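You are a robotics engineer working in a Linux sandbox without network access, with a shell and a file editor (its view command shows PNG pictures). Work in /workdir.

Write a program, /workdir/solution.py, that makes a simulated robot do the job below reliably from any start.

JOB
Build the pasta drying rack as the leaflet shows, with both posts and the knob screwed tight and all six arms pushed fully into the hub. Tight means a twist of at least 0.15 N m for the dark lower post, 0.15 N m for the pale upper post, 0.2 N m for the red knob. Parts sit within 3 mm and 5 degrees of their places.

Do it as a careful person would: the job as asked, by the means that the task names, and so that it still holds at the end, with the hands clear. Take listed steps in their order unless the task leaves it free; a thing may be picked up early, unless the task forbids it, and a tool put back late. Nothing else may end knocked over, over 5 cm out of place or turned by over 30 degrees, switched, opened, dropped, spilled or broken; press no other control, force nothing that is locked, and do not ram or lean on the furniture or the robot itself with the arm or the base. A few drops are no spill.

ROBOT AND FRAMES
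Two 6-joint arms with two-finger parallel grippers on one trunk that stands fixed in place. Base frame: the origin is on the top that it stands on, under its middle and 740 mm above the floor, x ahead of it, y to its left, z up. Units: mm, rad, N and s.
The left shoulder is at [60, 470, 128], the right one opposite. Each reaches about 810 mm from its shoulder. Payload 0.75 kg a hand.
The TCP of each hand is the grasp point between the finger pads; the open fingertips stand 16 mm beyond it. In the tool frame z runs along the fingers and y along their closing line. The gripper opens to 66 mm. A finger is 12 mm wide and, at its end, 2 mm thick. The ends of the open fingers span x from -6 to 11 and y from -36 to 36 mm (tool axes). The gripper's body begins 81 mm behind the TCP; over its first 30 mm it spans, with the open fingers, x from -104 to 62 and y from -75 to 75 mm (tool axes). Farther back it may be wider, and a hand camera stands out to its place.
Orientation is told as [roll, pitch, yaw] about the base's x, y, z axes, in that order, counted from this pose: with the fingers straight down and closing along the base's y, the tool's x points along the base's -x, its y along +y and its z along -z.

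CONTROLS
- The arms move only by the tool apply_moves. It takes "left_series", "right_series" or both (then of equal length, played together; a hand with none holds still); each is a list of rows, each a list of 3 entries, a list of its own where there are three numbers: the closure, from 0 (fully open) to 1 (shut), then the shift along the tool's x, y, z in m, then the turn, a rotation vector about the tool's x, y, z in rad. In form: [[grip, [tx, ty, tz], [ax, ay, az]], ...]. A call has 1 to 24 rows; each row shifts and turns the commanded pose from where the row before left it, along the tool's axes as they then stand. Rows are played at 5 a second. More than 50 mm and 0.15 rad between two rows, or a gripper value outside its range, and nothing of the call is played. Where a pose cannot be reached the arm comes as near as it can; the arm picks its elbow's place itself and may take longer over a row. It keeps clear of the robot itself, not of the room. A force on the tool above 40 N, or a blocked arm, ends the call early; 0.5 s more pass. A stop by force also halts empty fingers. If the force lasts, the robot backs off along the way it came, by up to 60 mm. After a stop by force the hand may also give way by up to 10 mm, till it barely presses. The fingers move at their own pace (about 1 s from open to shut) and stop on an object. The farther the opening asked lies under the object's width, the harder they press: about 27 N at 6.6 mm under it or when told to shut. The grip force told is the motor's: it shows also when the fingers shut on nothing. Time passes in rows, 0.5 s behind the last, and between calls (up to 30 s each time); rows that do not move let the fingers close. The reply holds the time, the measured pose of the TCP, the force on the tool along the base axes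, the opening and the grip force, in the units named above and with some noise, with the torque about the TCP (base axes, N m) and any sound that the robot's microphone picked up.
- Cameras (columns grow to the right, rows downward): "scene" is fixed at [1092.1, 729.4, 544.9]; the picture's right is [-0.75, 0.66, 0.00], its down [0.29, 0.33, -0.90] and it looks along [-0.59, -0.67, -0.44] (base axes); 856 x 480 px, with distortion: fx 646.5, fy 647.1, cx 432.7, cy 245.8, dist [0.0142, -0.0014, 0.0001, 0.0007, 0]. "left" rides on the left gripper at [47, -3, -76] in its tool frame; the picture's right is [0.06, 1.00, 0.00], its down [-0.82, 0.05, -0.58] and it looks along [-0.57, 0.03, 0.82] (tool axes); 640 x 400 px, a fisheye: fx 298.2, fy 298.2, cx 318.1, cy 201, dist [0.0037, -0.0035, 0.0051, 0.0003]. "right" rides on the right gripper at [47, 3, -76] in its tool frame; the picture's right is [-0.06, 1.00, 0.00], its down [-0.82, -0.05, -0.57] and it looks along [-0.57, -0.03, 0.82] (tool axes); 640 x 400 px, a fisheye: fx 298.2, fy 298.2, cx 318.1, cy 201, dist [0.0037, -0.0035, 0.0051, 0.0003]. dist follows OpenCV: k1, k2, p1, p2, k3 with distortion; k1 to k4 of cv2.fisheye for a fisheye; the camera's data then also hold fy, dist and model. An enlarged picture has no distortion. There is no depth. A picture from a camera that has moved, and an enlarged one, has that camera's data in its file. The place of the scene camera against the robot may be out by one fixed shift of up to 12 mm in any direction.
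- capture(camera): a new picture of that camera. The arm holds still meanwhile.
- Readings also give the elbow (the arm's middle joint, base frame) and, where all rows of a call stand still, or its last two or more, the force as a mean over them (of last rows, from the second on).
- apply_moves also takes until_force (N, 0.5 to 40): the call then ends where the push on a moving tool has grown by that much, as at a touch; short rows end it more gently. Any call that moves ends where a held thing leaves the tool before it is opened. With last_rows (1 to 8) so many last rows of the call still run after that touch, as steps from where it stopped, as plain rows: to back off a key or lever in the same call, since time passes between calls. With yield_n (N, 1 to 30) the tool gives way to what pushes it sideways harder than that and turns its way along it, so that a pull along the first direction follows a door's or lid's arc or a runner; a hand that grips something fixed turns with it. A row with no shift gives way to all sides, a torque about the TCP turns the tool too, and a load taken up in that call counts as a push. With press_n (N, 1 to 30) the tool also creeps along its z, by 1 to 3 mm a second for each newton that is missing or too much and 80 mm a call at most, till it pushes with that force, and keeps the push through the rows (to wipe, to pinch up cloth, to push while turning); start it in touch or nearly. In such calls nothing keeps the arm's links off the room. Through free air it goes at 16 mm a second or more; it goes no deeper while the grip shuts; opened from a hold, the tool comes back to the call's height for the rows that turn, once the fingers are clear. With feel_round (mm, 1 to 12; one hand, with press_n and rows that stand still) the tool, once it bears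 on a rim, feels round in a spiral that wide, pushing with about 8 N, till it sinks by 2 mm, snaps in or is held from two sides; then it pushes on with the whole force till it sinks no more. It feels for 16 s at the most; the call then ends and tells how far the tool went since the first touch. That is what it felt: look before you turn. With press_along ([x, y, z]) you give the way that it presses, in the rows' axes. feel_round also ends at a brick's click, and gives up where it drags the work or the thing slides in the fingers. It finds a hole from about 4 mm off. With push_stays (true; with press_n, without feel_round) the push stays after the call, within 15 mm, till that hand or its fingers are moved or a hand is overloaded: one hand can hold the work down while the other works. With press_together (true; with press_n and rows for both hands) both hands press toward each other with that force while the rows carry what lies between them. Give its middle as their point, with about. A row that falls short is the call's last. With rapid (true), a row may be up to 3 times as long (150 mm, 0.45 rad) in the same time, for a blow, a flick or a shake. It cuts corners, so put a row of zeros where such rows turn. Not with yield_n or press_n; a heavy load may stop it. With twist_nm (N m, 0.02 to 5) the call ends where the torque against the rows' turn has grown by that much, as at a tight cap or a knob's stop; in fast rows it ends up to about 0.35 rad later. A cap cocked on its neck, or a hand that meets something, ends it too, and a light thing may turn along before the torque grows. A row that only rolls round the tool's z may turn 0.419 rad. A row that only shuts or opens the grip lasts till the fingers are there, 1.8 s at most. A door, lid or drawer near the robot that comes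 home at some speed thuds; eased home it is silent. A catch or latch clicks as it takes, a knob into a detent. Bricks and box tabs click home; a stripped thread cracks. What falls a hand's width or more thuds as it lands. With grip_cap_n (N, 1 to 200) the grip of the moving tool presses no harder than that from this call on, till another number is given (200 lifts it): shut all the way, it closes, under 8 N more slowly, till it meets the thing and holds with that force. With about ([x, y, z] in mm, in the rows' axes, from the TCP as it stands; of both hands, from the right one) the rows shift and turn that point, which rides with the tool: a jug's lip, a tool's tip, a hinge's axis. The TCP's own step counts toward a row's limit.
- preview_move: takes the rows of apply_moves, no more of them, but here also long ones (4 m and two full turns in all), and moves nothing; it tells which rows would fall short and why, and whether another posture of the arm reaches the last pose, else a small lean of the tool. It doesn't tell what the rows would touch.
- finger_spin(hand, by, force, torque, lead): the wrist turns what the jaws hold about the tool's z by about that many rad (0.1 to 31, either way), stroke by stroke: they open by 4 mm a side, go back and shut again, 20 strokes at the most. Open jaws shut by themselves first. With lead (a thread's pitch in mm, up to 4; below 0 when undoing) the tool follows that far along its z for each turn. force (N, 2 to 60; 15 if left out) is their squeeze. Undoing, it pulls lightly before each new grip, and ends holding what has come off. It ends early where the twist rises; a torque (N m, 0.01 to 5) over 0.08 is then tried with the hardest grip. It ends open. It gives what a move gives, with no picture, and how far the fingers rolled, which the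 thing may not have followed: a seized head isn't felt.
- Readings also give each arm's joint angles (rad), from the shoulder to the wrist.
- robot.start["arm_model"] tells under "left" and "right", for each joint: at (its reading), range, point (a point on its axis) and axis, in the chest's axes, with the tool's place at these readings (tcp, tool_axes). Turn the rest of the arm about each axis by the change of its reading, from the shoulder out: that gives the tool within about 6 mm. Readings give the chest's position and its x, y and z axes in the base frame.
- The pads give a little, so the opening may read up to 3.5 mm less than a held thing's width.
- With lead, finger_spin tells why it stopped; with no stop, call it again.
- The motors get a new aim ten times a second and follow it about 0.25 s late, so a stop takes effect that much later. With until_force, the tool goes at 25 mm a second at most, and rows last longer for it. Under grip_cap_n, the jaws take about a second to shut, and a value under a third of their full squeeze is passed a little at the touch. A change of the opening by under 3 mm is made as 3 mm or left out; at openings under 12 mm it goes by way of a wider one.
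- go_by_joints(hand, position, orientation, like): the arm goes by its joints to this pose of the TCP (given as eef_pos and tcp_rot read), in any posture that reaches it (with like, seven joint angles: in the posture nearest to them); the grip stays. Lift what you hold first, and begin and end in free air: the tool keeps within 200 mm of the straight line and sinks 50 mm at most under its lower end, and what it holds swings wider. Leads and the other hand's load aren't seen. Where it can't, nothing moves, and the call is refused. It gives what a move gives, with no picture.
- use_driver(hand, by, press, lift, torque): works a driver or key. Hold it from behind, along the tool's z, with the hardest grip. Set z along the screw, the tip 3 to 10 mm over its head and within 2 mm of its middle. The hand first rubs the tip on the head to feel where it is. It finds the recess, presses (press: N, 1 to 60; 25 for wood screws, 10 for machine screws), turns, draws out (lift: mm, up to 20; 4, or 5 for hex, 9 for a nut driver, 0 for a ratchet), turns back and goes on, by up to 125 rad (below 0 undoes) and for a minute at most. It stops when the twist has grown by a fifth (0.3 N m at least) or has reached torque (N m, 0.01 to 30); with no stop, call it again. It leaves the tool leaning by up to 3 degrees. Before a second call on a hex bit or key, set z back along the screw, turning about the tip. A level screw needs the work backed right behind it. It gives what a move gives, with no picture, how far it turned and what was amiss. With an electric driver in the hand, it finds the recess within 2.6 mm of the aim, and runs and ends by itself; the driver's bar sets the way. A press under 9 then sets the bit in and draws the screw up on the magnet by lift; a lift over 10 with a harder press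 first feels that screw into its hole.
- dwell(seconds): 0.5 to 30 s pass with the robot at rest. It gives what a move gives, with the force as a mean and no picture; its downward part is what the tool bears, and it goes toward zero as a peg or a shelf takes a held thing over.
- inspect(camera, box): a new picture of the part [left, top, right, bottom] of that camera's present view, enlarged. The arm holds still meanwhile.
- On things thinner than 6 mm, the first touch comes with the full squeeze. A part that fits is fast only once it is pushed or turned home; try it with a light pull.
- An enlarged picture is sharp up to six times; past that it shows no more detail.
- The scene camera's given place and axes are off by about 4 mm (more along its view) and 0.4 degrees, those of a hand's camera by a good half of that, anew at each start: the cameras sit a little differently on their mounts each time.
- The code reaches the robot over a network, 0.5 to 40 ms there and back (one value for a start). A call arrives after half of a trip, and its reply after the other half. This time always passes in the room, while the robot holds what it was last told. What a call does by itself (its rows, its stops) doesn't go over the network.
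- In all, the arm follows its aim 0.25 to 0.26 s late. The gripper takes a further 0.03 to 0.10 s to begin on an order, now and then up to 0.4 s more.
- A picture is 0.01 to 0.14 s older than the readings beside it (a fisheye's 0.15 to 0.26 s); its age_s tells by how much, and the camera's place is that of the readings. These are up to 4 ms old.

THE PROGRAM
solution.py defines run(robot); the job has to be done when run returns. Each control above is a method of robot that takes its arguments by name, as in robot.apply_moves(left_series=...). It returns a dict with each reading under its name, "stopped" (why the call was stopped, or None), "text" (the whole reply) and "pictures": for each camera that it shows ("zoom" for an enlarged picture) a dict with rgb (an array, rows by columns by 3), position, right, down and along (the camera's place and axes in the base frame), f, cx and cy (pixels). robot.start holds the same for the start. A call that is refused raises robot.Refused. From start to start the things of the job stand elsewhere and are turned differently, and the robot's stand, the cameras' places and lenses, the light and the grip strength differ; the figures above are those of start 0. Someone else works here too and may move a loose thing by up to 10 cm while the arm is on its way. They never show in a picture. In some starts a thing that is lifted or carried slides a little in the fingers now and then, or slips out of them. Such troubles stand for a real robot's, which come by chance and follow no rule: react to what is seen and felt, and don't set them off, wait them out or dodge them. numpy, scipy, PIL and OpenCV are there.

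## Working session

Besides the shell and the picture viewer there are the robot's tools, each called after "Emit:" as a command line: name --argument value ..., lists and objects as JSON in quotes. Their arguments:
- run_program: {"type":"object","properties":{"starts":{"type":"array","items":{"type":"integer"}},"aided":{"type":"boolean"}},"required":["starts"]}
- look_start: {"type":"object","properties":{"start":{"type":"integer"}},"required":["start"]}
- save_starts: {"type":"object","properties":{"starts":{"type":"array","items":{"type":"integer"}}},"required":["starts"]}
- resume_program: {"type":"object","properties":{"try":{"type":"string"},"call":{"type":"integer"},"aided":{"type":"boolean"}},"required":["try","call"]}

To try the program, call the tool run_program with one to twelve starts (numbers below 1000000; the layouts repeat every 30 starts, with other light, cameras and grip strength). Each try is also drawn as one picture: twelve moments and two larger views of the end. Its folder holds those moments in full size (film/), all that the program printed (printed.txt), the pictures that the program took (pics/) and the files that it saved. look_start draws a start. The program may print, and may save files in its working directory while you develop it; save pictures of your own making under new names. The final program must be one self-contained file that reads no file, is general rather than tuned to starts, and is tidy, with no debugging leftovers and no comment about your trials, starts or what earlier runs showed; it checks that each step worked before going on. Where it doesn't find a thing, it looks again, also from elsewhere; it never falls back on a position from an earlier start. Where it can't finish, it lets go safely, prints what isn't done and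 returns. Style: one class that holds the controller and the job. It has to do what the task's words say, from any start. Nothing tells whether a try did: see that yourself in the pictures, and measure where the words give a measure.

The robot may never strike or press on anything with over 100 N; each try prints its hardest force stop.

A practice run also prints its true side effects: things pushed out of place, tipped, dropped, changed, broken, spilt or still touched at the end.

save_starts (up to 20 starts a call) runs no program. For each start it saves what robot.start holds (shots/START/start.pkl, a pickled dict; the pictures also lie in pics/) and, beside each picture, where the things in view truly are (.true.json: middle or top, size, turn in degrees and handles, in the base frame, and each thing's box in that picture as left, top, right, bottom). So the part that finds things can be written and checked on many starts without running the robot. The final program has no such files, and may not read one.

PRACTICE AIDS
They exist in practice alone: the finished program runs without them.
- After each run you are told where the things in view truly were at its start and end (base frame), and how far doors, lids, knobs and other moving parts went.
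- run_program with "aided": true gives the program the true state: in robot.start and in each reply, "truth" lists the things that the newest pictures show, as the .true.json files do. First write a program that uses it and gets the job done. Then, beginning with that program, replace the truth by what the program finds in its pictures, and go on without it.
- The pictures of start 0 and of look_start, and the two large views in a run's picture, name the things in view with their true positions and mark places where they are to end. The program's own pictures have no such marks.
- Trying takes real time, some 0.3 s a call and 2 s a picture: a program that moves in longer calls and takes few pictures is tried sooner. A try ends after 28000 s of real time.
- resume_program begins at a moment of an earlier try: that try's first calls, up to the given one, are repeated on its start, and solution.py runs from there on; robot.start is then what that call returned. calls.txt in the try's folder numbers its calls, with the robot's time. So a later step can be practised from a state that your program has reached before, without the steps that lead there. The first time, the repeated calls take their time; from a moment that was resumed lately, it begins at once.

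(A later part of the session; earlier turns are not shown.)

```bash
cd /workdir; cat src/p_rack.py src/r_job.py
```

```text
    # ------------------------------------------------------------ the place of the rack

    def site_cost(self, site):
        """How awkward the work on a rack at this site would be."""
        costs = [ease_at(arm, site + np.outer(heights, EZ)) for arm, heights in ((self.left, (200, 290)), (self.right, (100, 300)))]
        spokes = [ease_at(arm, [site + EZ * 227 + heading(rad(a)) * 130 * arm.side for a in (50, 110)]) for arm in self.arms]
        return np.minimum(np.r_[costs, spokes], 25).sum() + 6 * np.exp(-self.foot_room(site) / 15)

    def foot_room(self, site):
        """The gap between a foot at this site and the nearest thing that is not part of the rack."""
        gaps = [tray_distance(apply(inv(b.at), site)) if b.kind == "tray" else distance(b, site + EZ * 12)
                for b in self.parts + self.fixtures if b not in self.rack]
        return min(gaps + [700 - site[0]]) - SPAN["foot"][2]

    def best_sites(self):
        """Sites to which the foot has a free straight way, the best first, with what is gained by going there."""
        here = self.foot.at[:3, 3]
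        room = min(self.foot_room(here) - 1, 10)
        sites = [site for site in np.mgrid[350:540:20, -120:121:20, 0:1].reshape(3, -1).T + EZ * here[2]
                 if min(self.foot_room(here + (site - here) * s) for s in np.linspace(0.1, 1, 10)) > room]
        now = self.site_cost(here)
        return sorted(((now - self.site_cost(site), site) for site in sites), key=lambda pair: -pair[0])

    def place_foot(self):
        """Draws the foot by its stud to where both hands can work on the rack."""
        for _ in range(9):
            self.locate(self.foot)
            choices = [(gain, site) for gain, site in self.best_sites() if gain > 1.5]
            plans = (self.plan_drag(site) for _, site in choices[:8] + choices[8::6])
            plan = next((plan for plan in plans if plan is not None), None)
            if plan is None:
                return
            self.drag(*plan)

    def plan_drag(self, site):
        way = site - self.foot.at[:3, 3]
        options = [(arm, tool, cost) for arm in self.arms for tool, _, cost in grasps(self.foot)]
        totals = [cost + joints_for(arm, np.array([backed(self.foot.at @ tool, 45)] + [
            shifted(self.foot.at @ tool, way * s) for s in np.linspace(0, 1, 6)]))[1].max() for arm, tool, cost in options]
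        for i in np.argsort(totals)[:min(40, np.isfinite(totals).sum())]:
            arm, tool = options[i][0], self.foot.at @ options[i][1]
            ends = [backed(end, length) for end in (tool, shifted(tool, way)) for length in (0, 20, 45)]
            path = [shifted(tool, way * s) for s in np.linspace(0, 1, 8)]
            if (self.clearances(arm, joints_for(arm, np.array(ends[:3]))[0], 30).min() > 1.0
                    and self.clearances(arm, joints_for(arm, np.array(path + ends[3:]))[0], 30, without=self.rack).min() > 3):
                return Record(arm=arm, pose=options[i][1], width=8, opening=30), site
        return None

    def drag(self, grasp, site):
        arm, foot = grasp.arm, self.foot
        if self.grip(foot, grasp):
            start, way = arm.joints.at, site - foot.at[:3, 3]
            self.lower(arm, shifted(start, way), 8.0, 3)
            self.relax(arm)
            moved = (arm.joints.at - start)[:3, 3] * [1, 1, 0]
            self.set_fingers(arm, grasp.opening)
            reset(foot.links[0], shifted(foot.at, moved))
            blur(foot.links[0], (6, 6, 0.5), (0.15, 0.15, 0))
            self.place_parts()
            self.back_off(arm, 40)
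            self.sees(foot, [self.near_view(arm, foot), self.far_view(foot)])
        self.park(arm)

    # ------------------------------------------------------------ stacking and screwing

    def look_at_rack(self, arm, body):
        """Measures the rack's upper end anew, with the part that is on top. The rack may have slid and turned."""
        stack, state = self.rack[-3:], self.belief_now()
        for doubt, share in ((1.5, 0.5), (11.0, 0.5), (5.0, 0.0)):
            blur(self.foot.links[0], (doubt, doubt, 0.05), (0.03, 0.03, 0))
            if self.hub in stack:
                blur(self.hub.links[-1], 0.02, (0, 0, 2 * doubt))
            top = apply(body.at, [0, 0, SPAN[body.kind][1]])
            window = top + np.array([[x, y, z] for x in (-22, 22) for y in (-22, 22) for z in (-60, 35)])
            if (body in self.look(stack, [self.picture(arm.camera, window), self.picture(self.scene, window)])
                    and all(good >= share * shown for good, shown in body.support) and self.height_over_seat(body) > -1.0):
                return
            self.go_back_to(state)
        raise RuntimeError(f"the {NAMES[body.kind]} is not seen on the rack")

    def height_over_seat(self, body):
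        return (inv(self.foot.at) @ body.at)[2, 3] - SEATS[body.kind][0] - self.rise

    def sits_on_stud(self, body, hands=(), axes=np.eye(3)):
        """Looks whether a part that is out of the hand rests on the rack's stud, and if so counts it to the rack."""
        height = self.height_over_seat(body) if body in self.rack else THREADS[body.kind]
        self.rack = [b for b in self.rack if b is not body]
        self.forget(body)
        own = body.links[-1]
        reset(own, pose(EZ * (SEATS[body.kind][0] + self.rise + height), axes))
        blur(own, (0.3, 0.3, 1.5), (0.5, 0.5, (8 if hands else 20) * (body is self.hub)))
        blur(self.foot.links[0], (1.0, 1.0, 0.05), (0.03, 0.03, 0))
        body.links = [*self.foot.links, own]
        self.remember(body)
        seen = self.sees(body, [self.near_view(arm, body) for arm in hands] + [self.far_view(body)], self.rack[-2:])
        say('sits', seen, self.height_over_seat(body), own.at[:2, 3], np.degrees(own.at[:2, 2]))
        if seen and self.height_over_seat(body) < THREADS[body.kind] + 3:
            self.rack.append(body)
        else:
            self.forget(body)
        return body in self.rack

    def set_on_stud(self, arm):
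        """Lowers the load onto the rack's stud and lets go of it there."""
        body, name = arm.load, NAMES[arm.load.kind]
        seat, tip = np.array(SEATS[body.kind]) + self.rise
        rest, hold = seat + THREADS[body.kind], body.links[-1]
        for goals in seat_poses(body.kind):
            tools = self.foot.at @ goals @ inv(hold.at)
            costs = np.maximum(joints_for(arm, tools)[1], joints_for(arm, lifted(tools, tip + 16 - rest))[1])
            best = self.free_goal(arm, tools, costs, arm.opening + 14, [body])
            if best is not None:
                break
        else:
            self.put_down(arm, np.vstack(self.free_rests(body, [arm])))
            raise RuntimeError(f"the {name} cannot be brought to its place as it is held")
        axes = goals[best, :3, :3]

        def tool_at(height):
            return self.foot.at @ pose(EZ * height, axes) @ inv(hold.at)

        def look():
            if not self.look_at_load(arm, self.rack, helpers):
                raise RuntimeError(f"the {name} is not seen over its stud")

        self.travel(arm, self.solved(arm, tool_at(tip + 16)))
        helpers = [arm.other] if self.look_on(arm.other, apply(self.foot.at, EZ * tip)) else []
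        say('witness', len(helpers), chained(arm.other.camera.links)[:3, 3] - apply(self.foot.at, EZ * tip))
        for _ in range(5):
            for height in (tip + 5, tip + 3):
                look()
                self.slide(arm, tool_at(height), 5.0, 0.7, hold.at[:3, 3])
            say('hover', (inv(self.foot.at) @ body.at)[:3, 3], np.degrees(body.at[:2, 2]))
            self.lower(arm, tool_at(rest - 3))
            look()
            say('down', (inv(self.foot.at) @ body.at)[:3, 3], np.degrees(body.at[:2, 2]), arm.force)
            if self.height_over_seat(body) < rest - seat + min(2.5, (tip - rest) / 2):
                break
            self.slide(arm, lifted(arm.joints.at, tip + 8 - seat - self.height_over_seat(body)), 4.0)
        else:
            raise RuntimeError(f"the {name} does not go onto its stud")
        self.release(arm, arm.opening + 20)
        self.back_off(arm, 25)
        if not self.sits_on_stud(body, [arm, *helpers], axes):
            raise RuntimeError(f"the {name} did not stay on its stud")
        self.park_both()

    def mount(self, body):
        """Gets a part onto the rack from wherever it is."""
        self.locate(self.foot)
        if self.knows(body) and body not in self.rack or not self.sits_on_stud(body):
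            holder = next((arm for arm in self.arms if arm.load is body), None)
            if holder:
                self.look_at_load(holder)
            self.set_on_stud(holder or self.fetch(body, [self.foot.at @ goals for goals in seat_poses(body.kind)]))

    def plan_stroke(self, body):
        """The arm and the tool poses, from the part's collar, of the best clockwise stroke."""
        height, width = COLLARS[body.kind]
        collar, options = pose(apply(body.at, EZ * height)), []
        for arm in self.arms:
            q, costs = joints_for(arm, collar @ CONES)
            costs = np.maximum(costs, joints_for(arm, backed(collar @ CONES, 8))[1])
            for t, up in np.ndindex(costs.shape[:2]):
                usable = costs[t, up] < 5.5
                if usable.sum() > 5:
                    usable[usable] = self.clearances(arm, q[t, up, usable], width + 24, without=[body]) > 5
                joined = usable & np.roll(usable, 1) & (np.abs(q[t, up] - np.roll(q[t, up], 1, 0)).max(1) < 0.5)
                for first in np.flatnonzero(usable & ~joined):
                    steps = (first + np.arange(STEPS)) % STEPS
                    steps = steps[:1 + np.argmin(np.r_[joined[steps[1:]], False])]
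                    options.append(((len(steps) - 1) / (1 + TILTS[t] / 40), arm, CONES[t, up, steps]))
        worth, arm, tools = max(options, key=lambda option: option[0], default=(0, None, None))
        if worth < 2.5:
            raise RuntimeError(f"no hand can turn the {NAMES[body.kind]}")
        return arm, tools

    def hold_foot(self, arm, beside):
        """Presses a fingertip on the foot, clear of the other arm's postures; tells whether a way was found."""
        places = [pose(self.foot.at[:3, 3] + heading(rad(a) * arm.side) * 52 + EZ * 25) for a in range(40, 181, 20)]
        tools = (np.array(places)[:, None] @ backed(CONES[2:].reshape(-1, 4, 4), 13)).reshape(-1, 4, 4)
        tilts = np.arccos(-tools[:, 2, 2])
        apart = norm((backed(tools, 110) - self.foot.at)[:, :2, 3], axis=1)
        costs = np.maximum(joints_for(arm, lifted(tools, -15))[1], joints_for(arm, lifted(tools, 25))[1])
        costs += tilts ** 2 + 8 * np.exp(-apart / 50)
        order = np.argsort(costs)[:np.isfinite(costs).sum()]
        for some in (order[first:first + 20] for first in range(0, len(order), 20)):
            room = np.min([self.clearances(arm, joints_for(arm, lifted(tools[some], z))[0], 0, None, [self.foot], beside)
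                           for z in (0, 25)], axis=0)
            if room.max() > 11:
                tool = tools[some[np.argmax(room > 11)]]
                self.set_fingers(arm, 0.0)
                self.travel(arm, self.solved(arm, lifted(tool, 22)))
                self.slide(arm, lifted(tool, 6), 8.0, 3.0)
                self.lower(arm, lifted(tool, -16), 5.0)
                return True
        return False

    def turn_once(self, arm, tools, width, press):
        """Grips at the first of the tool poses, goes through the others pressing down, lets go and returns."""
        if norm((arm.joints.at - tools[0])[:3, 3]) > 2.2:
            self.slide(arm, tools[0], 6.0, 2.2)
        arm.asked = 0.0
        self.glide([(arm, list(self.solved(arm, tools[1:])))], 15.0, False, press)
        say('  end', arm.joints.at[:3, 3] - tools[-1][:3, 3], 'T', arm.torque, 'F', arm.force, arm.opening)
        if arm.opening < width / 2:
            raise RuntimeError("the fingers have lost the part that they were turning")
        arm.asked = width + 24
        self.glide([(arm, list(self.solved(arm, tools[::-1])))], 20.0)

    def screw_tight(self, body):
        """Turns a part, stroke by stroke, till it goes down no more and the fingers have slipped on it."""
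        height, width = COLLARS[body.kind]
        arm, stroke = self.plan_stroke(body)
        say('stroke', arm.name, len(stroke), np.degrees(np.arccos(-stroke[0][2, 2])))

        def tools():
            poses = pose(apply(body.at, EZ * height)) @ stroke
            poses = poses[np.isfinite(joints_for(arm, poses)[1])]
            if len(poses) < max(3, len(stroke) / 2):
                raise RuntimeError(f"the {NAMES[body.kind]} has got out of reach")
            return poses

        arm.asked = width + 24
        self.travel(arm, self.solved(arm, backed(tools()[0], 8)))
        self.look_at_rack(arm, body)
        held = self.hold_foot(arm.other, self.solved(arm, tools())[::2])
        say('held', held, arm.other.force, arm.other.joints.at[:3, 3])
        self.look_at_rack(arm, body)
        advance, gap, futile = PITCH * (len(stroke) - 1) / STEPS, self.height_over_seat(body), 0
        for _ in range(int(THREADS[body.kind] / advance) + 10):
            count = int(np.clip((gap - 0.5) / advance, 2, 3)) if held else 1
            for done in range(count):
                self.turn_once(arm, tools(), width, 4.5 * (gap - done * advance > THREADS[body.kind] - 1.8))
            blur(body.links[-1], (0.1, 0.1, 2.0), (0.1, 0.1, 0))
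            self.look_at_rack(arm, body)
            gap, before = self.height_over_seat(body), gap
            say('gap', count, gap, self.foot.at[:3, 3], body.links[-1].at[:2, 3], np.degrees(body.links[-1].at[:2, 2]))
            futile = futile + count if gap < 1.5 and before - gap < 0.4 * advance * count else 0
            if futile >= 2:
                break
        else:
            raise RuntimeError(f"the {NAMES[body.kind]} does not go down its thread")
        if held:
            self.slide(arm.other, lifted(arm.other.joints.at, 25), 6.0)
        self.park(arm.other)
        self.park(arm)

    def add_to_rack(self, body):
        self.mount(body)
        if body is not self.hub:
            self.screw_tight(body)

    # ------------------------------------------------------------ the job

    def withdraw(self):
        """After a mishap: notes what has slipped out of the hands, and takes them out of the way."""
        for arm in self.arms:
            self.call("dwell", seconds=0.5)
            if arm.load and not self.holds(arm):
                body = arm.load
                self.release(arm, 30)
                self.forget(body)
            elif arm.load in self.dowels and self.hub in self.rack:
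                depth, hole = max((self.depth_in(arm.load, hole), hole) for hole in range(6))
                if depth > ENTERED:
                    self.leave_in_hole(arm, hole)
                elif depth > -1:
                    self.slide(arm, shifted(arm.joints.at, self.hole_way(hole) * 15), 5.0)
            elif not arm.load and arm.asked < 1 and arm.opening > 5:
                self.set_fingers(arm, arm.opening + 20)
        self.park_both()

    def persist(self, step, *arguments):
        """Does a step, and begins it anew after a mishap."""
        for attempt in range(6):
            try:
                if attempt:
                    self.withdraw()
                return step(*arguments)
            except RuntimeError as trouble:
                say('TROUBLE', step.__name__, trouble, traceback.format_exc()[-900:] if attempt < 2 else '')
                if attempt == 5:
                    raise

    def steps(self):
        """Does the leaflet's steps one by one, and yields after each."""
        self.survey()
        self.persist(self.place_foot)
        for body in (self.dark, self.pale, self.hub, self.knob):
            self.persist(self.add_to_rack, body)
            self.rise += self.height_over_seat(body)
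            say('DONE', body.kind, self.rise, tt(self, body.kind), checkpoint(self, body.kind))
            yield
        first = self.persist(self.facing_hole)
        for pair in range(3):
            holes = (first + pair) % 6, (first + pair + 3) % 6
            say('PAIR', setattr(self, 'holes', holes), holes, np.degrees(azimuth(self.hole_way(holes[0]))))
            self.persist(self.fit_pair, holes)
            say(checkpoint(self, 'pair%d' % pair))
            self.persist(self.straighten, holes, pair == 2)
            say('PAIR DONE', pair, dow(self))
            yield

    def give_up(self):
        """Lays down what the hands still hold, and takes them out of the way."""
        self.withdraw()
        for arm in (arm for arm in self.arms if arm.load):
            self.put_down(arm, np.vstack(self.free_rests(arm.load, [arm])))

    def build(self):
        undone = ["the dark post", "the pale post", "the hub", "the knob", "arms 1 and 2", "arms 3 and 4", "arms 5 and 6"]
        try:
            for _ in self.steps():
                undone.pop(0)
            print("The drying rack is built.")
        except RuntimeError as trouble:
            print(f"Stopped, as {trouble}. Not fitted: {', '.join(undone)}.")
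            try:
                self.give_up()
            except RuntimeError as trouble:
                print(f"The hands are not clear, as {trouble}.")
```

```bash
cd /workdir; cat src/l_look.py src/n_handle.py
```

```text
    # ------------------------------------------------------------ looking

    def make_camera(self, name, carriers, carrier_pose, shift, tilt):
        lens = make_view(self.robot.start["pictures"][name])
        mount = link(inv(carrier_pose) @ lens.told, self.belief)
        blur(mount, shift, tilt)
        return Record(name=name, links=carriers + [mount], lens=lens, table=table_colour(lens))

    def picture(self, camera, points=None, border=6.0):
        """A camera's whole picture, or an enlarged one of the points with a border (mm); None if they are out of it."""
        if points is None:
            view = make_view(self.call("capture", camera=camera.name)["pictures"][camera.name])
            if camera.table is None:
                camera.table = table_colour(view)
        else:
            box = self.box_round(camera, points, border)
            if box is None:
                return None
            view = make_view(self.call("inspect", camera=camera.name, box=box)["pictures"]["zoom"])
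        view.links = camera.links
        return read_picture(view, self.scene.table if camera.table is None else camera.table)

    @staticmethod
    def box_round(camera, points, border):
        lens, at = camera.lens, chained(camera.links)
        pixels = project(lens, at, points)
        shown = in_picture(lens, pixels) & (unit(points - at[:3, 3]) @ at[:3, 2] > 0.55)
        if shown.mean() < 0.15:
            return None
        size = np.array(lens.rgb.shape[1::-1], float)
        low, high = pixels[shown].min(0), pixels[shown].max(0)
        extent = high - low + 2 * border * lens.focal / np.median(norm(points[shown] - at[:3, 3], axis=1))
        if lens.model == "fisheye":
            extent = np.full(2, np.clip(extent.max(), 100, 340))
        else:
            extent = size * np.clip((extent / size).max(), 1 / 6, 1)
        corner = np.clip((low + high - extent) / 2, 0, size - extent)
        return np.r_[corner, corner + extent].round().astype(int).tolist()

    def belief_now(self):
        """Allows for what the arms' errors may have become since the last look; returns the belief's state then."""
        for arm in self.arms:
            let_wander(arm.joints, 0.95 * np.exp(-norm((arm.q - arm.last_seen) * [1, 1, 1, 1, 1, 0.3]) / 0.7))
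            arm.last_seen = arm.q.copy()
        for camera in (self.scene, self.left.camera, self.right.camera):
            blur(camera.links[-1], 0.04, 0.005)
        return snapshot(self.belief)

    def go_back_to(self, state):
        restore(self.belief, state)
        self.place_parts()

    def look(self, bodies, views):
        """Fits the bodies to the views, leaving out those that the views contradict; returns those that were seen."""
        views, bodies, state = [view for view in views if view is not None], list(bodies), self.belief_now()
        while bodies and views:
            fit(self.belief, views, bodies, self.screens())
            doubted = [b for b in bodies if not confirmed(b) and b.support[:, 1].max() >= 14]
            if not doubted:
                return [b for b in bodies if confirmed(b)]
            worst = min(doubted, key=lambda b: b.support[:, 0].sum() / (b.support[:, 1].sum() + 40))
            bodies.remove(worst)
            self.go_back_to(state)
        return []

    def sees(self, body, views, with_them=()):
        return body in self.look([body, *with_them], views)

    @staticmethod
    def fingers(arm):
        return [part("finger", arm.joints, link(pose([0, side * arm.opening / 2, 0], np.diag([1, side, 1])))) for side in (-1, 1)]

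    def screens(self):
        """All that is known to stand in the cameras' way."""
        return self.parts + self.fixtures + self.fingers(self.left) + self.fingers(self.right)

    def calibrate_mount(self, arm):
        """The fingertips in the hand's own picture tell where its camera sits."""
        fingers = self.fingers(arm)
        tips = np.vstack([apply(finger.at, FINGERTIP) for finger in fingers])
        return len(self.look(fingers, [self.picture(arm.camera, tips)])) == 2

    def find(self, body, swept, others=(), tries=8):
        """Seeks a thing wherever it may rest in the swept views; the other views help to check it."""
        self.forget(body)
        known, views = self.parts + self.fixtures, [view for view in [*swept, *others] if view is not None]
        state, best = snapshot(self.belief), (0.0, None)
        for at in guesses([view for view in swept if view is not None], body.kind, known, tries):
            reset(body.links[0], at)
            body.at = at
            allow_for_rest(body, 10.0)
            fit(self.belief, views, [body], known)
            good, shown = body.support.sum(0)
            gain, points = np.sum([colour_gain(view, body, known) for view in views], axis=0)
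            score = good / (shown + 10) * gain / (points + 10)
            free = all(distance(other, middle(body)) > 2 for other in known
                       if other not in self.rack[1:] and (other.kind != "tray" or body.kind == "tray"))
            if confirmed(body) and free and good > 0.5 * shown and score > max(best[0], 0.35):
                best = (score, snapshot(self.belief))
            self.go_back_to(state)
        if best[1] is not None:
            restore(self.belief, best[1])
            self.remember(body)
        return best[1] is not None

    def remember(self, body):
        (self.parts if body.kind in NAMES else self.fixtures).append(body)
        self.place_parts()

    def forget(self, body):
        body.links = body.links[-1:]
        self.parts, self.fixtures = ([b for b in things if b is not body] for things in (self.parts, self.fixtures))

    def knows(self, body):
        return body in self.parts + self.fixtures

    def lookouts(self, arm):
        """Postures from which a hand's camera overlooks its half of the table."""
        places = [(340, 420, 250, 0, -10), (410, 300, 235, -60, -12), (500, 470, 220, -120, 12), (400, 400, 215, 45, 0)]
        return [inverse(arm, pose([x, y * arm.side, z], turn(EZ * rad(yaw * arm.side)) @ turn(EY * rad(pitch)) @ DOWN))[0]
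                for x, y, z, yaw, pitch in places]

    def look_on(self, arm, point):
        """Takes a free hand to where its camera sees a point past the other arm, and across the scene camera's line of
        sight; tells whether there is such a place."""
        mount, beside = arm.camera.links[-1].at[:3, 3], unit((chained(self.scene.links)[:3, 3] - point) * [1, 1, 0])
        tools, costs = [], []
        for yaw in (yaw for yaw in rad(np.arange(0, 360, 12)) if abs(heading(yaw) @ beside) < 0.8):
            for slope, pitch in rad([(20, 20), (20, 35), (30, 10), (30, 25), (40, 15)]):
                axes, way = turn(EZ * yaw) @ turn(-EY * pitch) @ DOWN, heading(yaw) * np.cos(slope) - EZ * np.sin(slope)
                for length in (220, 270, 330):
                    tools.append(pose(point - way * length - axes @ mount, axes))
                    costs.append(4 * (way @ beside) ** 2 + length / 120 + 2 * slope)
        postures, reach = joints_for(arm, np.array(tools))
        blocks, radii = arm_points(arm.other, arm.other.q, arm.other.opening)
        marks = point + np.outer([-25, 0, 15], EZ)
        for i in np.argsort(costs + reach)[:np.isfinite(reach).sum()]:
            eye = apply(tools[i], mount)
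            rays = np.linspace(marks, np.tile(eye, (3, 1)), 30)[3:].reshape(-1, 3)
            if ((cKDTree(rays).query(blocks)[0] > radii + 12).all() and not hidden(marks, eye, self.fixtures).any()
                    and self.clearances(arm, [postures[i]], FULL_OPENING)[0] > 35):
                arm.asked = FULL_OPENING
                self.travel(arm, postures[i])
                return True
        return False

    def far_views(self, depth=(300, 690)):
        """The scene camera's enlarged pictures of the table's whole width, between two values of x."""
        return [self.picture(self.scene, np.array([[x, y, z] for x in depth for y in stretch for z in (0, 110)], float))
                for stretch in ((130, 480), (-170, 170), (-480, -130))]

    def survey(self):
        """Finds everything on the table. Seeing the same things from all sides also tells each arm's errors."""
        for arm in self.arms:
            self.take_bearings(arm)
            self.calibrate_mount(arm)
            self.park(arm)
        whole, far = self.picture(self.scene), self.far_views()
        landmarks = [self.foot, *self.trays, self.leaflet]
        for body in landmarks:
            self.find(body, [whole], far)
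        for arm in self.arms:
            for index, q in enumerate(self.lookouts(arm)):
                self.travel(arm, q)
                view = self.picture(arm.camera)
                trays = [b for b in self.trays if self.knows(b) and b.at[1, 3] * arm.side > 0]
                self.look(trays + [b for b in self.parts if index > 0 and (b.kind != "arm" or index > 1)], [view])
                for body in landmarks[:3] + [self.dark, self.hub, self.knob, self.pale] * (index > 0):
                    if not self.knows(body):
                        self.find(body, [view], far)
                for tray in trays * (index == 1):
                    self.lay_dowels(tray, [view, *far])
            self.park(arm)
        if self.find(self.leaflet, [whole], far):
            self.left.leaflet = self.right.leaflet = self.leaflet

    def lay_dowels(self, tray, views):
        """Expects a wooden arm in each of a tray's cradles."""
        dowels = [b for b in self.dowels if not self.knows(b)][:3]
        for x, dowel in zip(CRADLES_X, dowels):
            reset(dowel.links[0], pose([x, 0, CRADLE_Z], frame(EY, EZ)))
            blur(dowel.links[0], (1.0, 5.0, 0.3), (0.2, 0.2, 0.7))
            dowel.links = tray.links + dowel.links
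            self.remember(dowel)
        self.look(dowels, views)

    # ------------------------------------------------------------ taking and setting down

    def plan_grasp(self, arm, body, goals, way=15 * EZ):
        """The easiest free grasp of a part that also brings it to one of the goal poses, coming from that far beside
        it, with the hand's camera looking along that way; or None."""
        poses, widths, costs = (np.array(column) for column in zip(*grasps(body)))
        tools = body.at @ poses
        costs = costs + np.max([joints_for(arm, t)[1] for t in (tools, backed(tools, 45), lifted(tools, 25))], axis=0)
        usable = np.flatnonzero(np.isfinite(costs))
        if not len(usable) or not len(goals):
            return None
        ends = goals[None] @ poses[usable, None]
        later = np.maximum(joints_for(arm, ends)[1], joints_for(arm, pose(way) @ ends)[1])
        later[ends[..., :3, 0] @ (way * [1, 1, 0]) < 0] = np.inf
        total = costs[usable] + later.min(1)
        for i in np.argsort(total)[:min(250, np.isfinite(total).sum())]:
            g = usable[i]
            opening = self.free_opening(arm, body, tools[g], widths[g])
            if opening and self.free_goal(arm, ends[i], later[i], widths[g] + 14, [body], 4) is not None:
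                return Record(arm=arm, pose=poses[g], width=widths[g], opening=opening, cost=total[i])
        return None

    def free_opening(self, arm, body, tool, width):
        """An opening with which the fingers can get to a grasp and close there without meeting anything, or None."""
        way, best = joints_for(arm, np.array([backed(tool, length) for length in (0, 8, 18, 30, 45)]))[0], None
        for gap in np.minimum(width + np.arange(0, 25, 6), FULL_OPENING):
            if self.clearances(arm, way[:1], gap, without=[body])[0] < 1.4:
                break
            if gap > width + 5 and self.clearances(arm, way, gap).min() > 1.4:
                best = gap
        return best if best and best >= min(width + 12, FULL_OPENING) else None

    def free_goal(self, arm, tools, costs, opening, without, most=40):
        """The index of the cheapest of the tool poses at which the hand is clear and can draw back, or None."""
        for i in np.argsort(costs)[:min(most, np.isfinite(costs).sum())]:
            way = joints_for(arm, np.array([tools[i], backed(tools[i], 20)]))[0]
            if self.clearances(arm, way, opening, without=without).min() > 2.0:
                return i
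        return None

    def near_view(self, arm, *bodies):
        return self.picture(arm.camera, np.vstack([apply(b.at, skin(b.kind)) for b in bodies]), 14.0)

    def far_view(self, *bodies):
        return self.picture(self.scene, np.vstack([apply(b.at, skin(b.kind)) for b in bodies]), 14.0)

    def unsettle(self, body, shift, turn_by):
        """Allows for a loose part having been shifted and turned on what it rests on."""
        on_side = abs(body.at[2, 2]) < 0.9
        rock, tilt = (0.25 * shift, 0.25 * turn_by) if on_side else (0.1, 0.1)
        own, spin = body.links[-1], turn_by * (on_side or body.kind in ("hub", "tray"))
        blur(own, (shift, shift, rock), (tilt, tilt, spin), about=apply(own.at @ inv(body.at), middle(body)))

    def take_stock(self):
        """Checks the loose things against new pictures, and seeks those that are not where they were. What is not found
        elsewhere is still taken to be in its old place."""
        self.park_both()
        far, fixed = self.far_views(), self.rack + [arm.load for arm in self.arms]
        for things in (self.trays, [self.foot, self.dark, self.pale, self.hub, self.knob, *self.dowels]):
            doubted = []
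            for body in (b for b in things if self.knows(b) and b not in fixed):
                self.unsettle(body, 0.7, 0.4)
                if not self.sees(body, far) and body.support[:, 1].max() >= 25:
                    doubted.append((body, body.links))
            for body, _ in doubted:
                self.forget(body)
            for body in (b for b in things if not self.knows(b)):
                self.find(body, far)
                say('sought', body.kind, self.knows(body), middle(body))
            for body, links in (pair for pair in doubted if not self.knows(pair[0])):
                body.links = links
                self.remember(body)

    def locate(self, body):
        """Measures a loose part anew. If it is not where it was, all cameras seek it."""
        if self.knows(body):
            self.unsettle(body, 3.0, 3.0)
            view = self.far_view(body)
            if self.find(body, [view]) if body is self.knob else self.sees(body, [view]):
                return
        self.forget(body)
        self.take_stock()
        if self.knows(body):
            return
        far, side = self.far_views() + self.far_views((150, 360)), np.sign(body.at[1, 3])
        if self.find(body, far, tries=16):
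            return
        for arm in sorted((arm for arm in self.arms if not arm.load), key=lambda arm: -arm.side * side):
            for q in self.lookouts(arm):
                if self.clearances(arm, [q], arm.asked)[0] > 20 and self.route(arm, q):
                    self.travel(arm, q)
                    if self.find(body, [self.picture(arm.camera)], far):
                        self.park(arm)
                        return
            self.park(arm)
        raise RuntimeError(f"the {NAMES[body.kind]} is not to be found")

    def grip(self, body, grasp):
        """Closes the fingers on a part; tells whether they hold it."""
        arm = grasp.arm
        arm.asked = grasp.opening
        self.travel(arm, self.solved(arm, backed(body.at @ grasp.pose, 45)))
        for gap, doubt in ((14, 4.0), (0, 1.0)):
            before = middle(body)
            self.unsettle(body, doubt, doubt)
            if not self.sees(body, [self.near_view(arm, body)]):
                self.unsettle(body, 5.0, 3.0)
                if not self.sees(body, [self.picture(arm.camera), self.far_view(body)]):
                    self.forget(body)
                    return False
            way = joints_for(arm, np.array([backed(body.at @ grasp.pose, length) for length in (0, 14)]))
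            if norm(middle(body) - before) > 14 or not np.isfinite(way[1]).all():
                return False
            self.slide(arm, backed(body.at @ grasp.pose, gap), 8.0, 1.2)
        self.set_fingers(arm, 0.0)
        if not grasp.width - 5 < arm.opening < grasp.width + 3:
            self.set_fingers(arm, grasp.opening)
            self.back_off(arm, 40)
            return False
        return True

    def attach(self, arm, body):
        """The closing fingers centre a part between them and turn its axis parallel to the pads."""
        hold, own = inv(arm.joints.at) @ body.at, body.links[-1]
        axis = hold[:3, 2]
        pinched = hold[:3, 3] - axis * (hold[:3, 3] @ axis)
        hold = shifted(turned(hold, swing(axis, unit(axis * [1, 0, 1])), pinched), -EY * pinched[1])
        reset(own, hold)
        blur(own, (1.2, 0.4, 1.2), (1.0, 2.0, 1.0), about=np.zeros(3))
        body.links, arm.load = [arm.joints, own], body
        self.place_parts()

    def holds(self, arm):
        return arm.load is not None and arm.opening > 5.0

    def release(self, arm, opening, parent=None):
        """Opens the fingers; the part stays where it is, on its own or as a part of the parent."""
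        body, own = arm.load, arm.load.links[-1]
        reset(own, body.at if parent is None else inv(parent.at) @ body.at)
        body.links, arm.load = [own] if parent is None else [*parent.links, own], None
        self.set_fingers(arm, opening)

    def look_at_load(self, arm, rack=(), helpers=()):
        """Measures how a part sits in the fingers, in which it may have slid, and the rack under it, also with the
        helping hands' cameras. Tells whether they were seen."""
        body = arm.load
        for shift, tilt in ((0.7, 1.0), (5.0, 8.0), (8.0, 16.0)):
            blur(body.links[-1], (shift, 0.1, shift), (0.2 * tilt, tilt, 0.2 * tilt), about=np.zeros(3))
            if rack:
                blur(self.foot.links[0], (shift, shift, 0.05), (0.03, 0.03, 0))
            points = np.vstack([apply(b.at, skin(b.kind)) for b in (body, *rack[-1:])])
            points = points[points[:, 2] > body.at[2, 3] - 75] if rack else points
            views = [self.picture(camera, points, 14.0) for camera in [hand.camera for hand in (arm, *helpers)] + [self.scene]]
            if not self.holds(arm):
                raise RuntimeError(f"the {NAMES[body.kind]} slipped out of the fingers")
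            seen = self.look([body, *rack], views)
            if body in seen and len(seen) > bool(rack):
                return True
        return False

    def take(self, body, grasp):
        """Grips and lifts a part; tells whether the fingers got it."""
        arm = grasp.arm
        if not self.grip(body, grasp):
            self.park(arm)
            return False
        self.attach(arm, body)
        self.slide(arm, lifted(arm.joints.at, 25), 5.0)
        self.look_at_load(arm)
        return True

    def best_grasp(self, body, goals, way, arms):
        plans = [plan for plan in (self.plan_grasp(arm, body, goals, way) for arm in arms) if plan]
        return min(plans, key=lambda plan: plan.cost, default=None)

    def free_rests(self, body, arms):
        """Some poses, each with its rolls, in which a part would lie clear of everything and near one of the arms."""
        others, rests = [b for b in self.parts + self.fixtures if b is not body], []
        for arm in arms:
            for place in np.mgrid[250:560:25, -475:476:25, 0:1].reshape(3, -1).T:
                toward = (arm.shoulder - place)[:2]
                for angle in rad(np.arange(-90, 91, 30)) if 230 < norm(toward) < 560 else ():
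                    at = shifted(lying(body.kind, azimuth(toward) + angle), place + EZ * floor_under(others, place))
                    rests.append((at, abs(norm(toward) - 380) / 8))
        poses, costs = (np.array(column) for column in zip(*rests))
        points = skin(body.kind) @ poses[:, :3, :3].swapaxes(1, 2) + poses[:, None, :3, 3]
        points[..., 2] = points[..., 2].min(1, keepdims=True) + 12
        room = np.min([distance(b, points).min(1) for b in others], axis=0)
        best = []
        for at in (poses[i] for i in np.argsort(costs - np.minimum(room, 45)) if room[i] > 11):
            if len(best) < 28 and all(norm(at[:3, 3] - old[:3, 3]) > 70 or at[:3, 2] @ old[:3, 2] < 0.95 for old in best):
                best.append(at)
        return [spun(at, 6 if body is self.hub else 24) for at in best]

    def plan_transfer(self, body, goals, way, arms):
        """A grasp and the poses on the table from which the part can then be brought to one of the goals; or None."""
        options = []
        for rests in self.free_rests(body, arms):
            first = self.best_grasp(body, rests, 15 * EZ, [arm for arm in self.arms if not arm.load])
            body.at = rests[0]
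            second = first and self.best_grasp(body, goals, way, arms)
            self.place_parts()
            options += [(first.cost + second.cost, first, rests)] if second else []
            if len(options) == 5:
                break
        return min(options, key=lambda option: option[0])[1:] if options else None

    def fetch(self, body, choices, way=15 * EZ, arms=None):
        """Picks a part up so that it can be brought to a goal pose, from the first of several sets that allows it, and
        returns the arm that holds it. A part that lies awkwardly is first laid down in a better way."""
        arms = arms or self.arms
        self.take_stock()
        for _ in range(6):
            self.locate(body)
            grasp = next(filter(None, (self.best_grasp(body, goals, way, arms) for goals in choices)), None)
            say('grasp', body.kind, grasp and (grasp.arm.name, round(grasp.cost, 1), grasp.width, grasp.opening, round(np.degrees(np.arccos(-grasp.pose[2, 2]))), inv(grasp.pose)[:3, 3], (body.at @ grasp.pose)[2, :3]))
            if grasp:
                if self.take(body, grasp):
                    return grasp.arm
                continue
            transfer = self.plan_transfer(body, choices[-1], way, arms)
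            say('transfer', transfer and (transfer[0].arm.name, round(transfer[0].cost, 1), round(np.degrees(np.arccos(-transfer[0].pose[2, 2]))), transfer[1][0][:3, 3], transfer[1][0][:3, 2]))
            if not transfer:
                self.forget(body)
            elif self.take(body, transfer[0]):
                self.put_down(transfer[0].arm, transfer[1])
        raise RuntimeError(f"the {NAMES[body.kind]} cannot be picked up")

    def put_down(self, arm, goals):
        """Lays the load down at the handiest of the goal poses."""
        body, width = arm.load, arm.opening
        tools = goals @ inv(body.links[-1].at)
        costs = np.maximum(joints_for(arm, tools)[1], joints_for(arm, lifted(tools, 15))[1])
        best = self.free_goal(arm, tools, costs + 2 * np.abs(tools[:, 2, 1]), width + 14, [body], 150)
        if best is None:
            raise RuntimeError(f"there is no free place for the {NAMES[body.kind]}")
        self.travel(arm, self.solved(arm, lifted(tools[best], 15)))
        self.look_at_load(arm)
        tool = goals[best] @ inv(body.links[-1].at)
        self.slide(arm, lifted(tool, 4), 5.0, 1.2)
        self.lower(arm, lifted(tool, -2.0))
        self.release(arm, width + 16)
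        reset(body.links[-1], goals[best])
        allow_for_rest(body, 5.0)
        self.back_off(arm, 20)
        self.park(arm)

    def lower(self, arm, tool, stride=2.5, times=1):
        """Slides toward a pose against some resistance, harder each time, but learns nothing lasting from that."""
        lead = arm.lead
        for _ in range(times):
            if self.glide([(arm, self.line(arm, tool))], stride):
                break
        arm.lead = lead
```

```bash
cd /workdir; cat src/f_grasps.py src/g_find.py; cat exp/e23.py exp/common.py
```

```text
# ---------------------------------------------------------------- ways of holding the parts

# Where a part is gripped: height on its axis, width there, angles between the hand and that axis (degrees), and how far
# toward the fingertips the axis may pass (mm).
SLANTS = (25, 35, 45, 55, 65)
GRIPS = {
    "foot": [(33.5, 8, (10, 20, 30, 40, 50, 57, 63), (8, 11))],
    "dark": [(96, 32, (0,), (0,)), (60, 29, SLANTS[1:] + (80, 100, 120), (0, 6, 10))],
    "pale": [(111, 12, (0,) + SLANTS, (2, 7, 11)), (44, 24, (55, 65, 75, 90, 105, 120), (2, 7, 11))],
    "knob": [(22, 34, (0,), (0,)), (23, 34, SLANTS + (80, 100), (0, 5, 9)), (6, 24, (115, 125, 135, 145), (9, 11))],
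    "hub": [(33.5, 30, (0, 15, 25, 35, 45, 55), (11,)), (13, 60, (125, 140, 155), (3,))],
    "arm": [(along, 12, (70,) if along > 0 else (110,), (1, 6, 11, 13.5)) for along in (-14, 14)],
}
PAD_X, STEPS = 3.0, 48


def grasps(body):
    """Tool poses in the part's frame, with their widths and costs."""
    up, found = body.at[2, :3], []
    for height, width, angles, depths in GRIPS[body.kind]:
        for angle in angles:
            if width == 2 * HUB_FLAT:
                arounds = rad(np.arange(30, 390, 60))
            elif abs(up[2]) < 0.9 and angle:
                arounds = azimuth(up) + rad(np.arange(-30, 31, 7.5))
            else:
                arounds = rad(np.arange(0, 360, 15))
            for around in arounds:
                z = -np.cos(rad(angle)) * EZ - np.sin(rad(angle)) * heading(around)
                for y in (heading(around + np.pi / 2), heading(around - np.pi / 2))[:2 if angle else 1]:
                    axes = np.column_stack([np.cross(y, z), y, z])
                    if z @ up < -0.42 and abs(y @ up) < 0.4 and (body.kind != "arm" or axes[2, 0] * height > 0):
                        found += [(pose(EZ * height - axes @ [PAD_X * (angle > 0), 0, depth], axes), width,
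                                   0.06 * (depth - depths[0]) + 3 * abs(y @ up) + 1.5 * (1 + z @ up)) for depth in depths]
    return found


def backed(tools, length):
    """The poses drawn back along the fingers."""
    return tools @ pose(-EZ * length)


def lifted(tools, height):
    return pose(EZ * height) @ tools


def spun(at, count=24):
    """A pose turned about its own z in even steps."""
    return np.array([at @ pose(r=turn(EZ * 2 * np.pi * k / count)) for k in range(count)])


def cone(tilt, count=STEPS):
    """Tool poses that grip an upright axis at the origin with that tilt: clockwise from above, for both ways up."""
    z = np.array([np.sin(rad(tilt)), 0, -np.cos(rad(tilt))])
    first = [pose(r=np.column_stack([np.cross(y, z), y, z])) @ pose([-PAD_X * (tilt > 0), 0, -3]) for y in (EY, -EY)]
    return np.array([[pose(r=turn(-EZ * 2 * np.pi * k / count)) @ tool for k in range(count)] for tool in first])


TILTS = np.array([0, 8, 16, 24, 32, 40, 48, 56])
CONES = np.array([cone(tilt) for tilt in TILTS])
# On the finished rack: the height of each part's underside, and of the stud's tip that it goes onto.
SEATS = {"dark": (24.0, 37.0), "pale": (124.0, 137.0), "hub": (214.0, 261.0), "knob": (250.0, 261.0)}
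# Where a part is gripped for screwing it: height on it and width.
COLLARS = {"dark": (96.0, 32.0), "pale": (89.0, 30.0), "knob": (23.0, 34.0)}
# How far over its seat a part comes to rest before it is screwed down.
THREADS = {"dark": 5.6, "pale": 5.6, "hub": 0.0, "knob": 8.1}
PITCH = 1.25


def seat_poses(kind):
    """Sets of poses, in the foot's frame, in which a part may be put on the rack, the best set first. The hub's holes
    face the two hands."""
    seat = pose(EZ * (SEATS[kind][0] + THREADS[kind]))
    if kind != "hub":
        return [spun(seat, 48)]
    return [np.vstack([spun(seat @ pose(r=turn(EZ * (FACING + rad(off)))), 6) for off in (-most, most)]) for most in (0, 10, 20)]


def ease_at(arm, points):
    """How awkward the handiest grip of an upright axis is at each of the points."""
    tools = np.array([pose(p) for p in points])[:, None, None, None] @ CONES[:, :, ::3]
    return (joints_for(arm, tools)[1].min((2, 3)) + (TILTS / 32) ** 2).min(1)


# The spot on the side of the shut fingers that pushes on a wooden arm's end, and the force (N) that drives it home.
PUSHER, PUSH = np.array([-5.2, 0.0, 1.0]), 30
# The spot between the pads that grips a wooden arm on the rack, and how far from the hub's axis it does so.
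PINCH, PINCH_REACH = np.array([PAD_X, 0.0, 2.0]), 115.0
# The bearing of the hole that the left hand fills; rolls about a wooden arm's axis, of itself and (degrees) of the hand.
FACING, TWIST_STEP = rad(100), rad(27)
ROLLS, LEANS = rad(np.arange(-180, 180, 3)), np.arange(-60, 61, 10)
# The depth (mm) at which a wooden arm's end is past the chamfer of its hole.
ENTERED = 3.3

# ---------------------------------------------------------------- finding things on the table

# The stretch of the table (x from, x to, y to either side) in which each kind is sought.
GROUNDS = {"foot": (330, 680, 280), "tray": (400, 640, 480), "leaflet": (220, 380, 240)}
TABLE = (170, 674, 476)


def lying(kind, angle):
    """The pose of a part on its side, with its middle over the origin and its top that way."""
    height, way = {"dark": 16.5, "pale": 14.2, "knob": 17, "hub": 30, "arm": 6}[kind], heading(angle)
    return pose(EZ * height - way * sum(SPAN[kind][:2]) / 2, frame(way, EZ))


def resting_poses(kind):
    """The poses in which a thing can rest on the table, with its middle over the origin."""
    if kind in ("tray", "leaflet"):
        return [pose(r=turn(EZ * rad(a))) for a in (range(-42, 43, 6) if kind == "tray" else range(-20, 21, 4))]
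    spins = [turn(EZ * rad(a)) for a in (range(0, 60, 15) if kind == "hub" else [0])]
    poses = [pose(r=r) for r in spins if kind != "arm"]
    if kind in ("knob", "hub"):
        poses += [pose(EZ * SPAN[kind][1], r @ DOWN) for r in spins]
    if kind != "foot":
        step = {"dark": 12, "pale": 10, "knob": 30, "hub": 20, "arm": 6}[kind]
        poses += [lying(kind, rad(a)) for a in range(0, 180 if kind == "arm" else 360, step)]
    return poses


def floor_under(bodies, point):
    return max([TRAY_FLOOR for b in bodies if b.kind == "tray" and tray_distance(apply(inv(b.at), point)) < 0]
               + [SEATS["dark"][0] for b in bodies if b.kind == "foot" and norm((b.at[:3, 3] - point)[:2]) < 72], default=0.0)


def allow_for_rest(body, shift):
    """Makes a newly found thing as unsure as its way of resting leaves it."""
    upright = abs(body.at[2, 2]) > 0.9
    spin = 0 if upright and body.kind not in ("hub", "tray", "leaflet") else 5
    lift = 5.0 if not upright else 0.8 if body.kind == "leaflet" else 0.3
    blur(body.links[-1], (shift, shift, lift), (lift, lift, spin), about=middle(body))


def unclaimed(view, kind, known):
    """The chance of a kind's colour at each pixel, but for where known things of that colour or the leaflet are."""
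    chance, camera = view.chance[COLOUR_OF[kind]].copy(), chained(view.links)
    for body in known:
        if COLOUR_OF[body.kind] == COLOUR_OF[kind] or body.kind == "leaflet":
            edge = apply(body.at, outline(body.kind, apply(inv(body.at), camera[:3, 3]), 6.0).point)
            if (unit(edge - camera[:3, 3]) @ camera[:3, 2]).min() > 0.1:
                hull = cv2.convexHull(project(view, camera, edge).round().astype(np.int32))
                cv2.fillConvexPoly(chance, hull, 0.15)
    return chance


def sweep(view, kind, known):
    """Lays a kind's outline, in each resting pose, wherever a view shows its colour. Returns (score, pose) pairs."""
    camera, chance = chained(view.links), unclaimed(view, kind, known)
    start, end, side = GROUNDS.get(kind, TABLE)
    cell, step = 56.0, 0.8 * min(THICKNESS[kind], 10)
    shifts = np.mgrid[-cell / 2:cell / 2:step, -cell / 2:cell / 2:step, 0:1].reshape(3, -1).T
    poses, found = resting_poses(kind), []
    for place in np.mgrid[start:end + cell / 2:cell, -side:side + cell / 2:cell, 0:1].reshape(3, -1).T:
        place = place + EZ * floor_under(known, place) * (kind not in GROUNDS)
        centres = project(view, camera, place + shifts + EZ * 15)
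        tinted = sample(chance, centres) * in_picture(view, centres) > 0.5
        if unit(place - camera[:3, 3]) @ camera[:3, 2] < 0.4 or tinted.sum() * step ** 2 < 130:
            continue
        for at in (shifted(rest, place) for rest in poses):
            body = part(kind, link(at))
            seen = visible_outline(view, body, [body], 9.0)
            if seen is None or seen.share < 0.3:
                continue
            seen = thinned(seen, 40)
            world = apply(at, seen.point)
            pixel = project(view, camera, world)
            slopes = [(project(view, camera, world + 14 * e) - project(view, camera, world - 14 * e)) / 28 for e in (EX, EY)]
            at_shifts = pixel + np.tensordot(shifts[:, :2], np.array(slopes), 1)
            depth = seen.normal * max(0.6 * min(THICKNESS[kind], 10) * seen.scale, 1.5)
            gain = (sample(chance, at_shifts - depth) - sample(chance, at_shifts + depth)) * in_picture(view, at_shifts)
            score = gain.sum(1) / max(len(pixel), 20)
            found.append((score.max(), shifted(at, shifts[score.argmax()])))
    return [pair for pair in found if pair[0] > 0.18]


def guesses(views, kind, known, count):
    """The likeliest different poses of a thing of this kind."""
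    best = []
    for _, at in sorted((pair for view in views for pair in sweep(view, kind, known)), key=lambda pair: -pair[0]):
        if len(best) < count and all(norm(at[:3, 3] - old[:3, 3]) > min(0.5 * bound(kind), 25) or at[:3, 2] @ old[:3, 2] < 0.85
                                     for old in best):
            best.append(at)
    return best


def colour_gain(view, body, known):
    """By how much a body's colour is likelier just within its outline than just beyond, and over how many points."""
    seen = visible_outline(view, body, [body, *known])
    if seen is None:
        return 0.0, 0
    use = seen.rim & (seen.material != "steel")
    depth = seen.normal[use] * max(2.5 * seen.scale, 2.0)
    within, beyond = (material_chance(view, seen.material[use], seen.pixel[use] + side * depth) for side in (-1, 1))
    return float((within - beyond).sum()), use.sum()
def main(robot):
    global OVERLAY
    c=RackBuilder(robot); n=start_number(robot); say('start',n); OVERLAY=True
    c.build(); say('END',dow(c))
def from_truth(c,robot,rng=np.random.default_rng(0)):
    T=robot.start['truth']; T=T['things'] if isinstance(T,dict) else T
    for b in truth_bodies(T):
        at=shifted(b.at,np.r_[rng.normal(0,1,2),0])
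        c.add_body(b.kind,at,(6,6,0.3),(0.1,0.1,2 if b.kind in('arm','hub','tray') else 0))
    for side in (1,-1):
        D=sorted([b for b in c.parts if b.kind=='arm' and b.at[1,3]*side>0],key=lambda b:b.at[0,3])
        if len(D)==3 and not any(b.kind=='tray' and b.at[1,3]*side>0 for b in c.fixtures):
            x=unit((D[2].at-D[0].at)[:3,3]*[1,1,0]); c.add_body('tray',pose(D[1].at[:3,3]*[1,1,0]-46*x,frame(EZ,x)),(6,6,0.3),(0.1,0.1,2))
    for t in T:
        if 'leaflet' in t['name']:
            R=turn(EZ*rad(wrap(t['yaw']-90,180))); c.add_body('leaflet',pose(np.r_[t['centre'][:2],0]+R[:,0]*96.5,R),0,0)
    return T
def report(c):
    for a in c.arms: say(a.name,'off',np.degrees(a.joints.errors[:6]),'wan',np.degrees(a.joints.errors[6:]),'sd',np.degrees(np.sqrt(np.diag(c.belief.covariance)[a.joints.index][:6])),'mount',a.camera.links[-1].at[:3,3])
def get(c,kind): return [b for b in c.parts if b.kind==kind][0]
def prelude(robot):
    c=RackBuilder(robot); T=from_truth(c,robot)
    for a in c.arms: c.take_bearings(a); c.calibrate_mount(a); c.park(a)
    things=c.parts+[b for b in c.fixtures if b.kind=='tray']
    V=[c.picture(c.scene,np.array([[x,y,z] for x in(330,690) for y in ys for z in (0,60)],float)) for ys in ((130,450),(-130,130),(-450,-130))]
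    c.look(things,V)
    for a in c.arms:
        for q in c.lookouts(a): c.travel(a,q); c.look(things,[c.picture(a.camera)])
        c.park(a)
    report(c); return c

def tt(c,word):
    t=[t for t in truth(c) if word in t['name']]
    return [(x['centre'],x['yaw'],x['tilt'],x['foot_top_z']) for x in t]
def st(c,a,*w): say(*w,'tool',a.joints.at[:3,3],'z',a.joints.at[:3,2],'q6 %.2f'%a.q[5],'F',a.force,'T',a.torque,'open',a.opening,a.squeeze)

STARTS={0: [334, 253, 274, 389, -625, 207], 1: [368, 254, 220, 344, -86, 219], 2: [362, 389, 296, 392, -619, 206], 3: [307, 331, 333, 290, 3, 218], 4: [352, 226, 252, 373, -656, 209], 5: [288, 303, 349, 396, -610, 205], 6: [314, 164, 266, 345, -80, 219], 7: [312, 168, 252, 366, -666, 206], 8: [399, 430, 248, 394, -614, 206], 9: [270, 763, 270, 371, -659, 206], 10: [396, 327, 249, 397, -605, 208], 11: [205, 696, 294, 380, -643, 210], 12: [430, 384, 221, 347, -70, 219], 13: [316, 275, 323, 400, -601, 205], 14: [386, 320, 253, 384, -635, 206], 15: [348, 233, 220, 335, -116, 219], 16: [290, 302, 350, 348, -64, 218], 17: [232, 786, 260, 392, -620, 209], 18: [303, 289, 343, 286, -53, 273], 19: [373, 296, 252, 385, -634, 206]}
def dow(c):
    T=tt(c,'arm'); H=tt(c,'hub')
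    if not H: return 'nohub'
    h=np.array(H[0][0]); return 'hub',H[0],[('r %.1f az %.0f'%(norm((t[0]-h)[:2]),np.degrees(azimuth(t[0]-h))),t[0][2],t[3]) for t in T if t[0][2]>100],'low',[t[0] for t in T if t[0][2]<18]
def dow(c):
    T=tt(c,'arm'); H=tt(c,'hub')
    if not H: return 'nohub'
    h=np.array(H[0][0]); out=[]
    for t in T:
        if t[0][2]>100:
            d=np.array(t[0])-h; az=azimuth(d); off=wrap(az-rad(H[0][1]),rad(60))
            out.append('az%.0f r%.1f lat%.1f z%.0f yaw%.0f t%d'%(np.degrees(az),norm(d[:2]),off*norm(d[:2]),t[0][2],wrap(t[1]-H[0][1],60),t[2]))
    return 'hub %s | '%(H[0][:3],)+' | '.join(out)+' low %s'%[t[0] for t in T if t[0][2]<18]
def start_number(robot):
    return min(STARTS,key=lambda k:norm(np.array(STARTS[k])-np.r_[robot.start['left_eef_pos'],robot.start['right_eef_pos']]))
def watch(c,f=None):
    if f is not None:
        if not WATCH_PUSH: return ''
        c.look_at_hub(c.arms,c.holes)
    w=c.hole_way(c.holes[0])
    return ' '.join(str(x) for x in ('hub',c.hub.at[:3,3].round(1),'yaw %.1f'%np.degrees(azimuth(w)),'depth',np.array([c.tip_in_hole(c.spokes[k],k)[2] for k in c.holes]).round(1),'off80',*[np.array([m@np.cross(EZ,c.hole_way(k)),m[2]]).round(1) for k in c.holes for m in [-c.on_spoke(k,80)[1]]],'|F|',[round(float(norm(a.force))) for a in c.arms]))
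WATCH_PUSH=False
```

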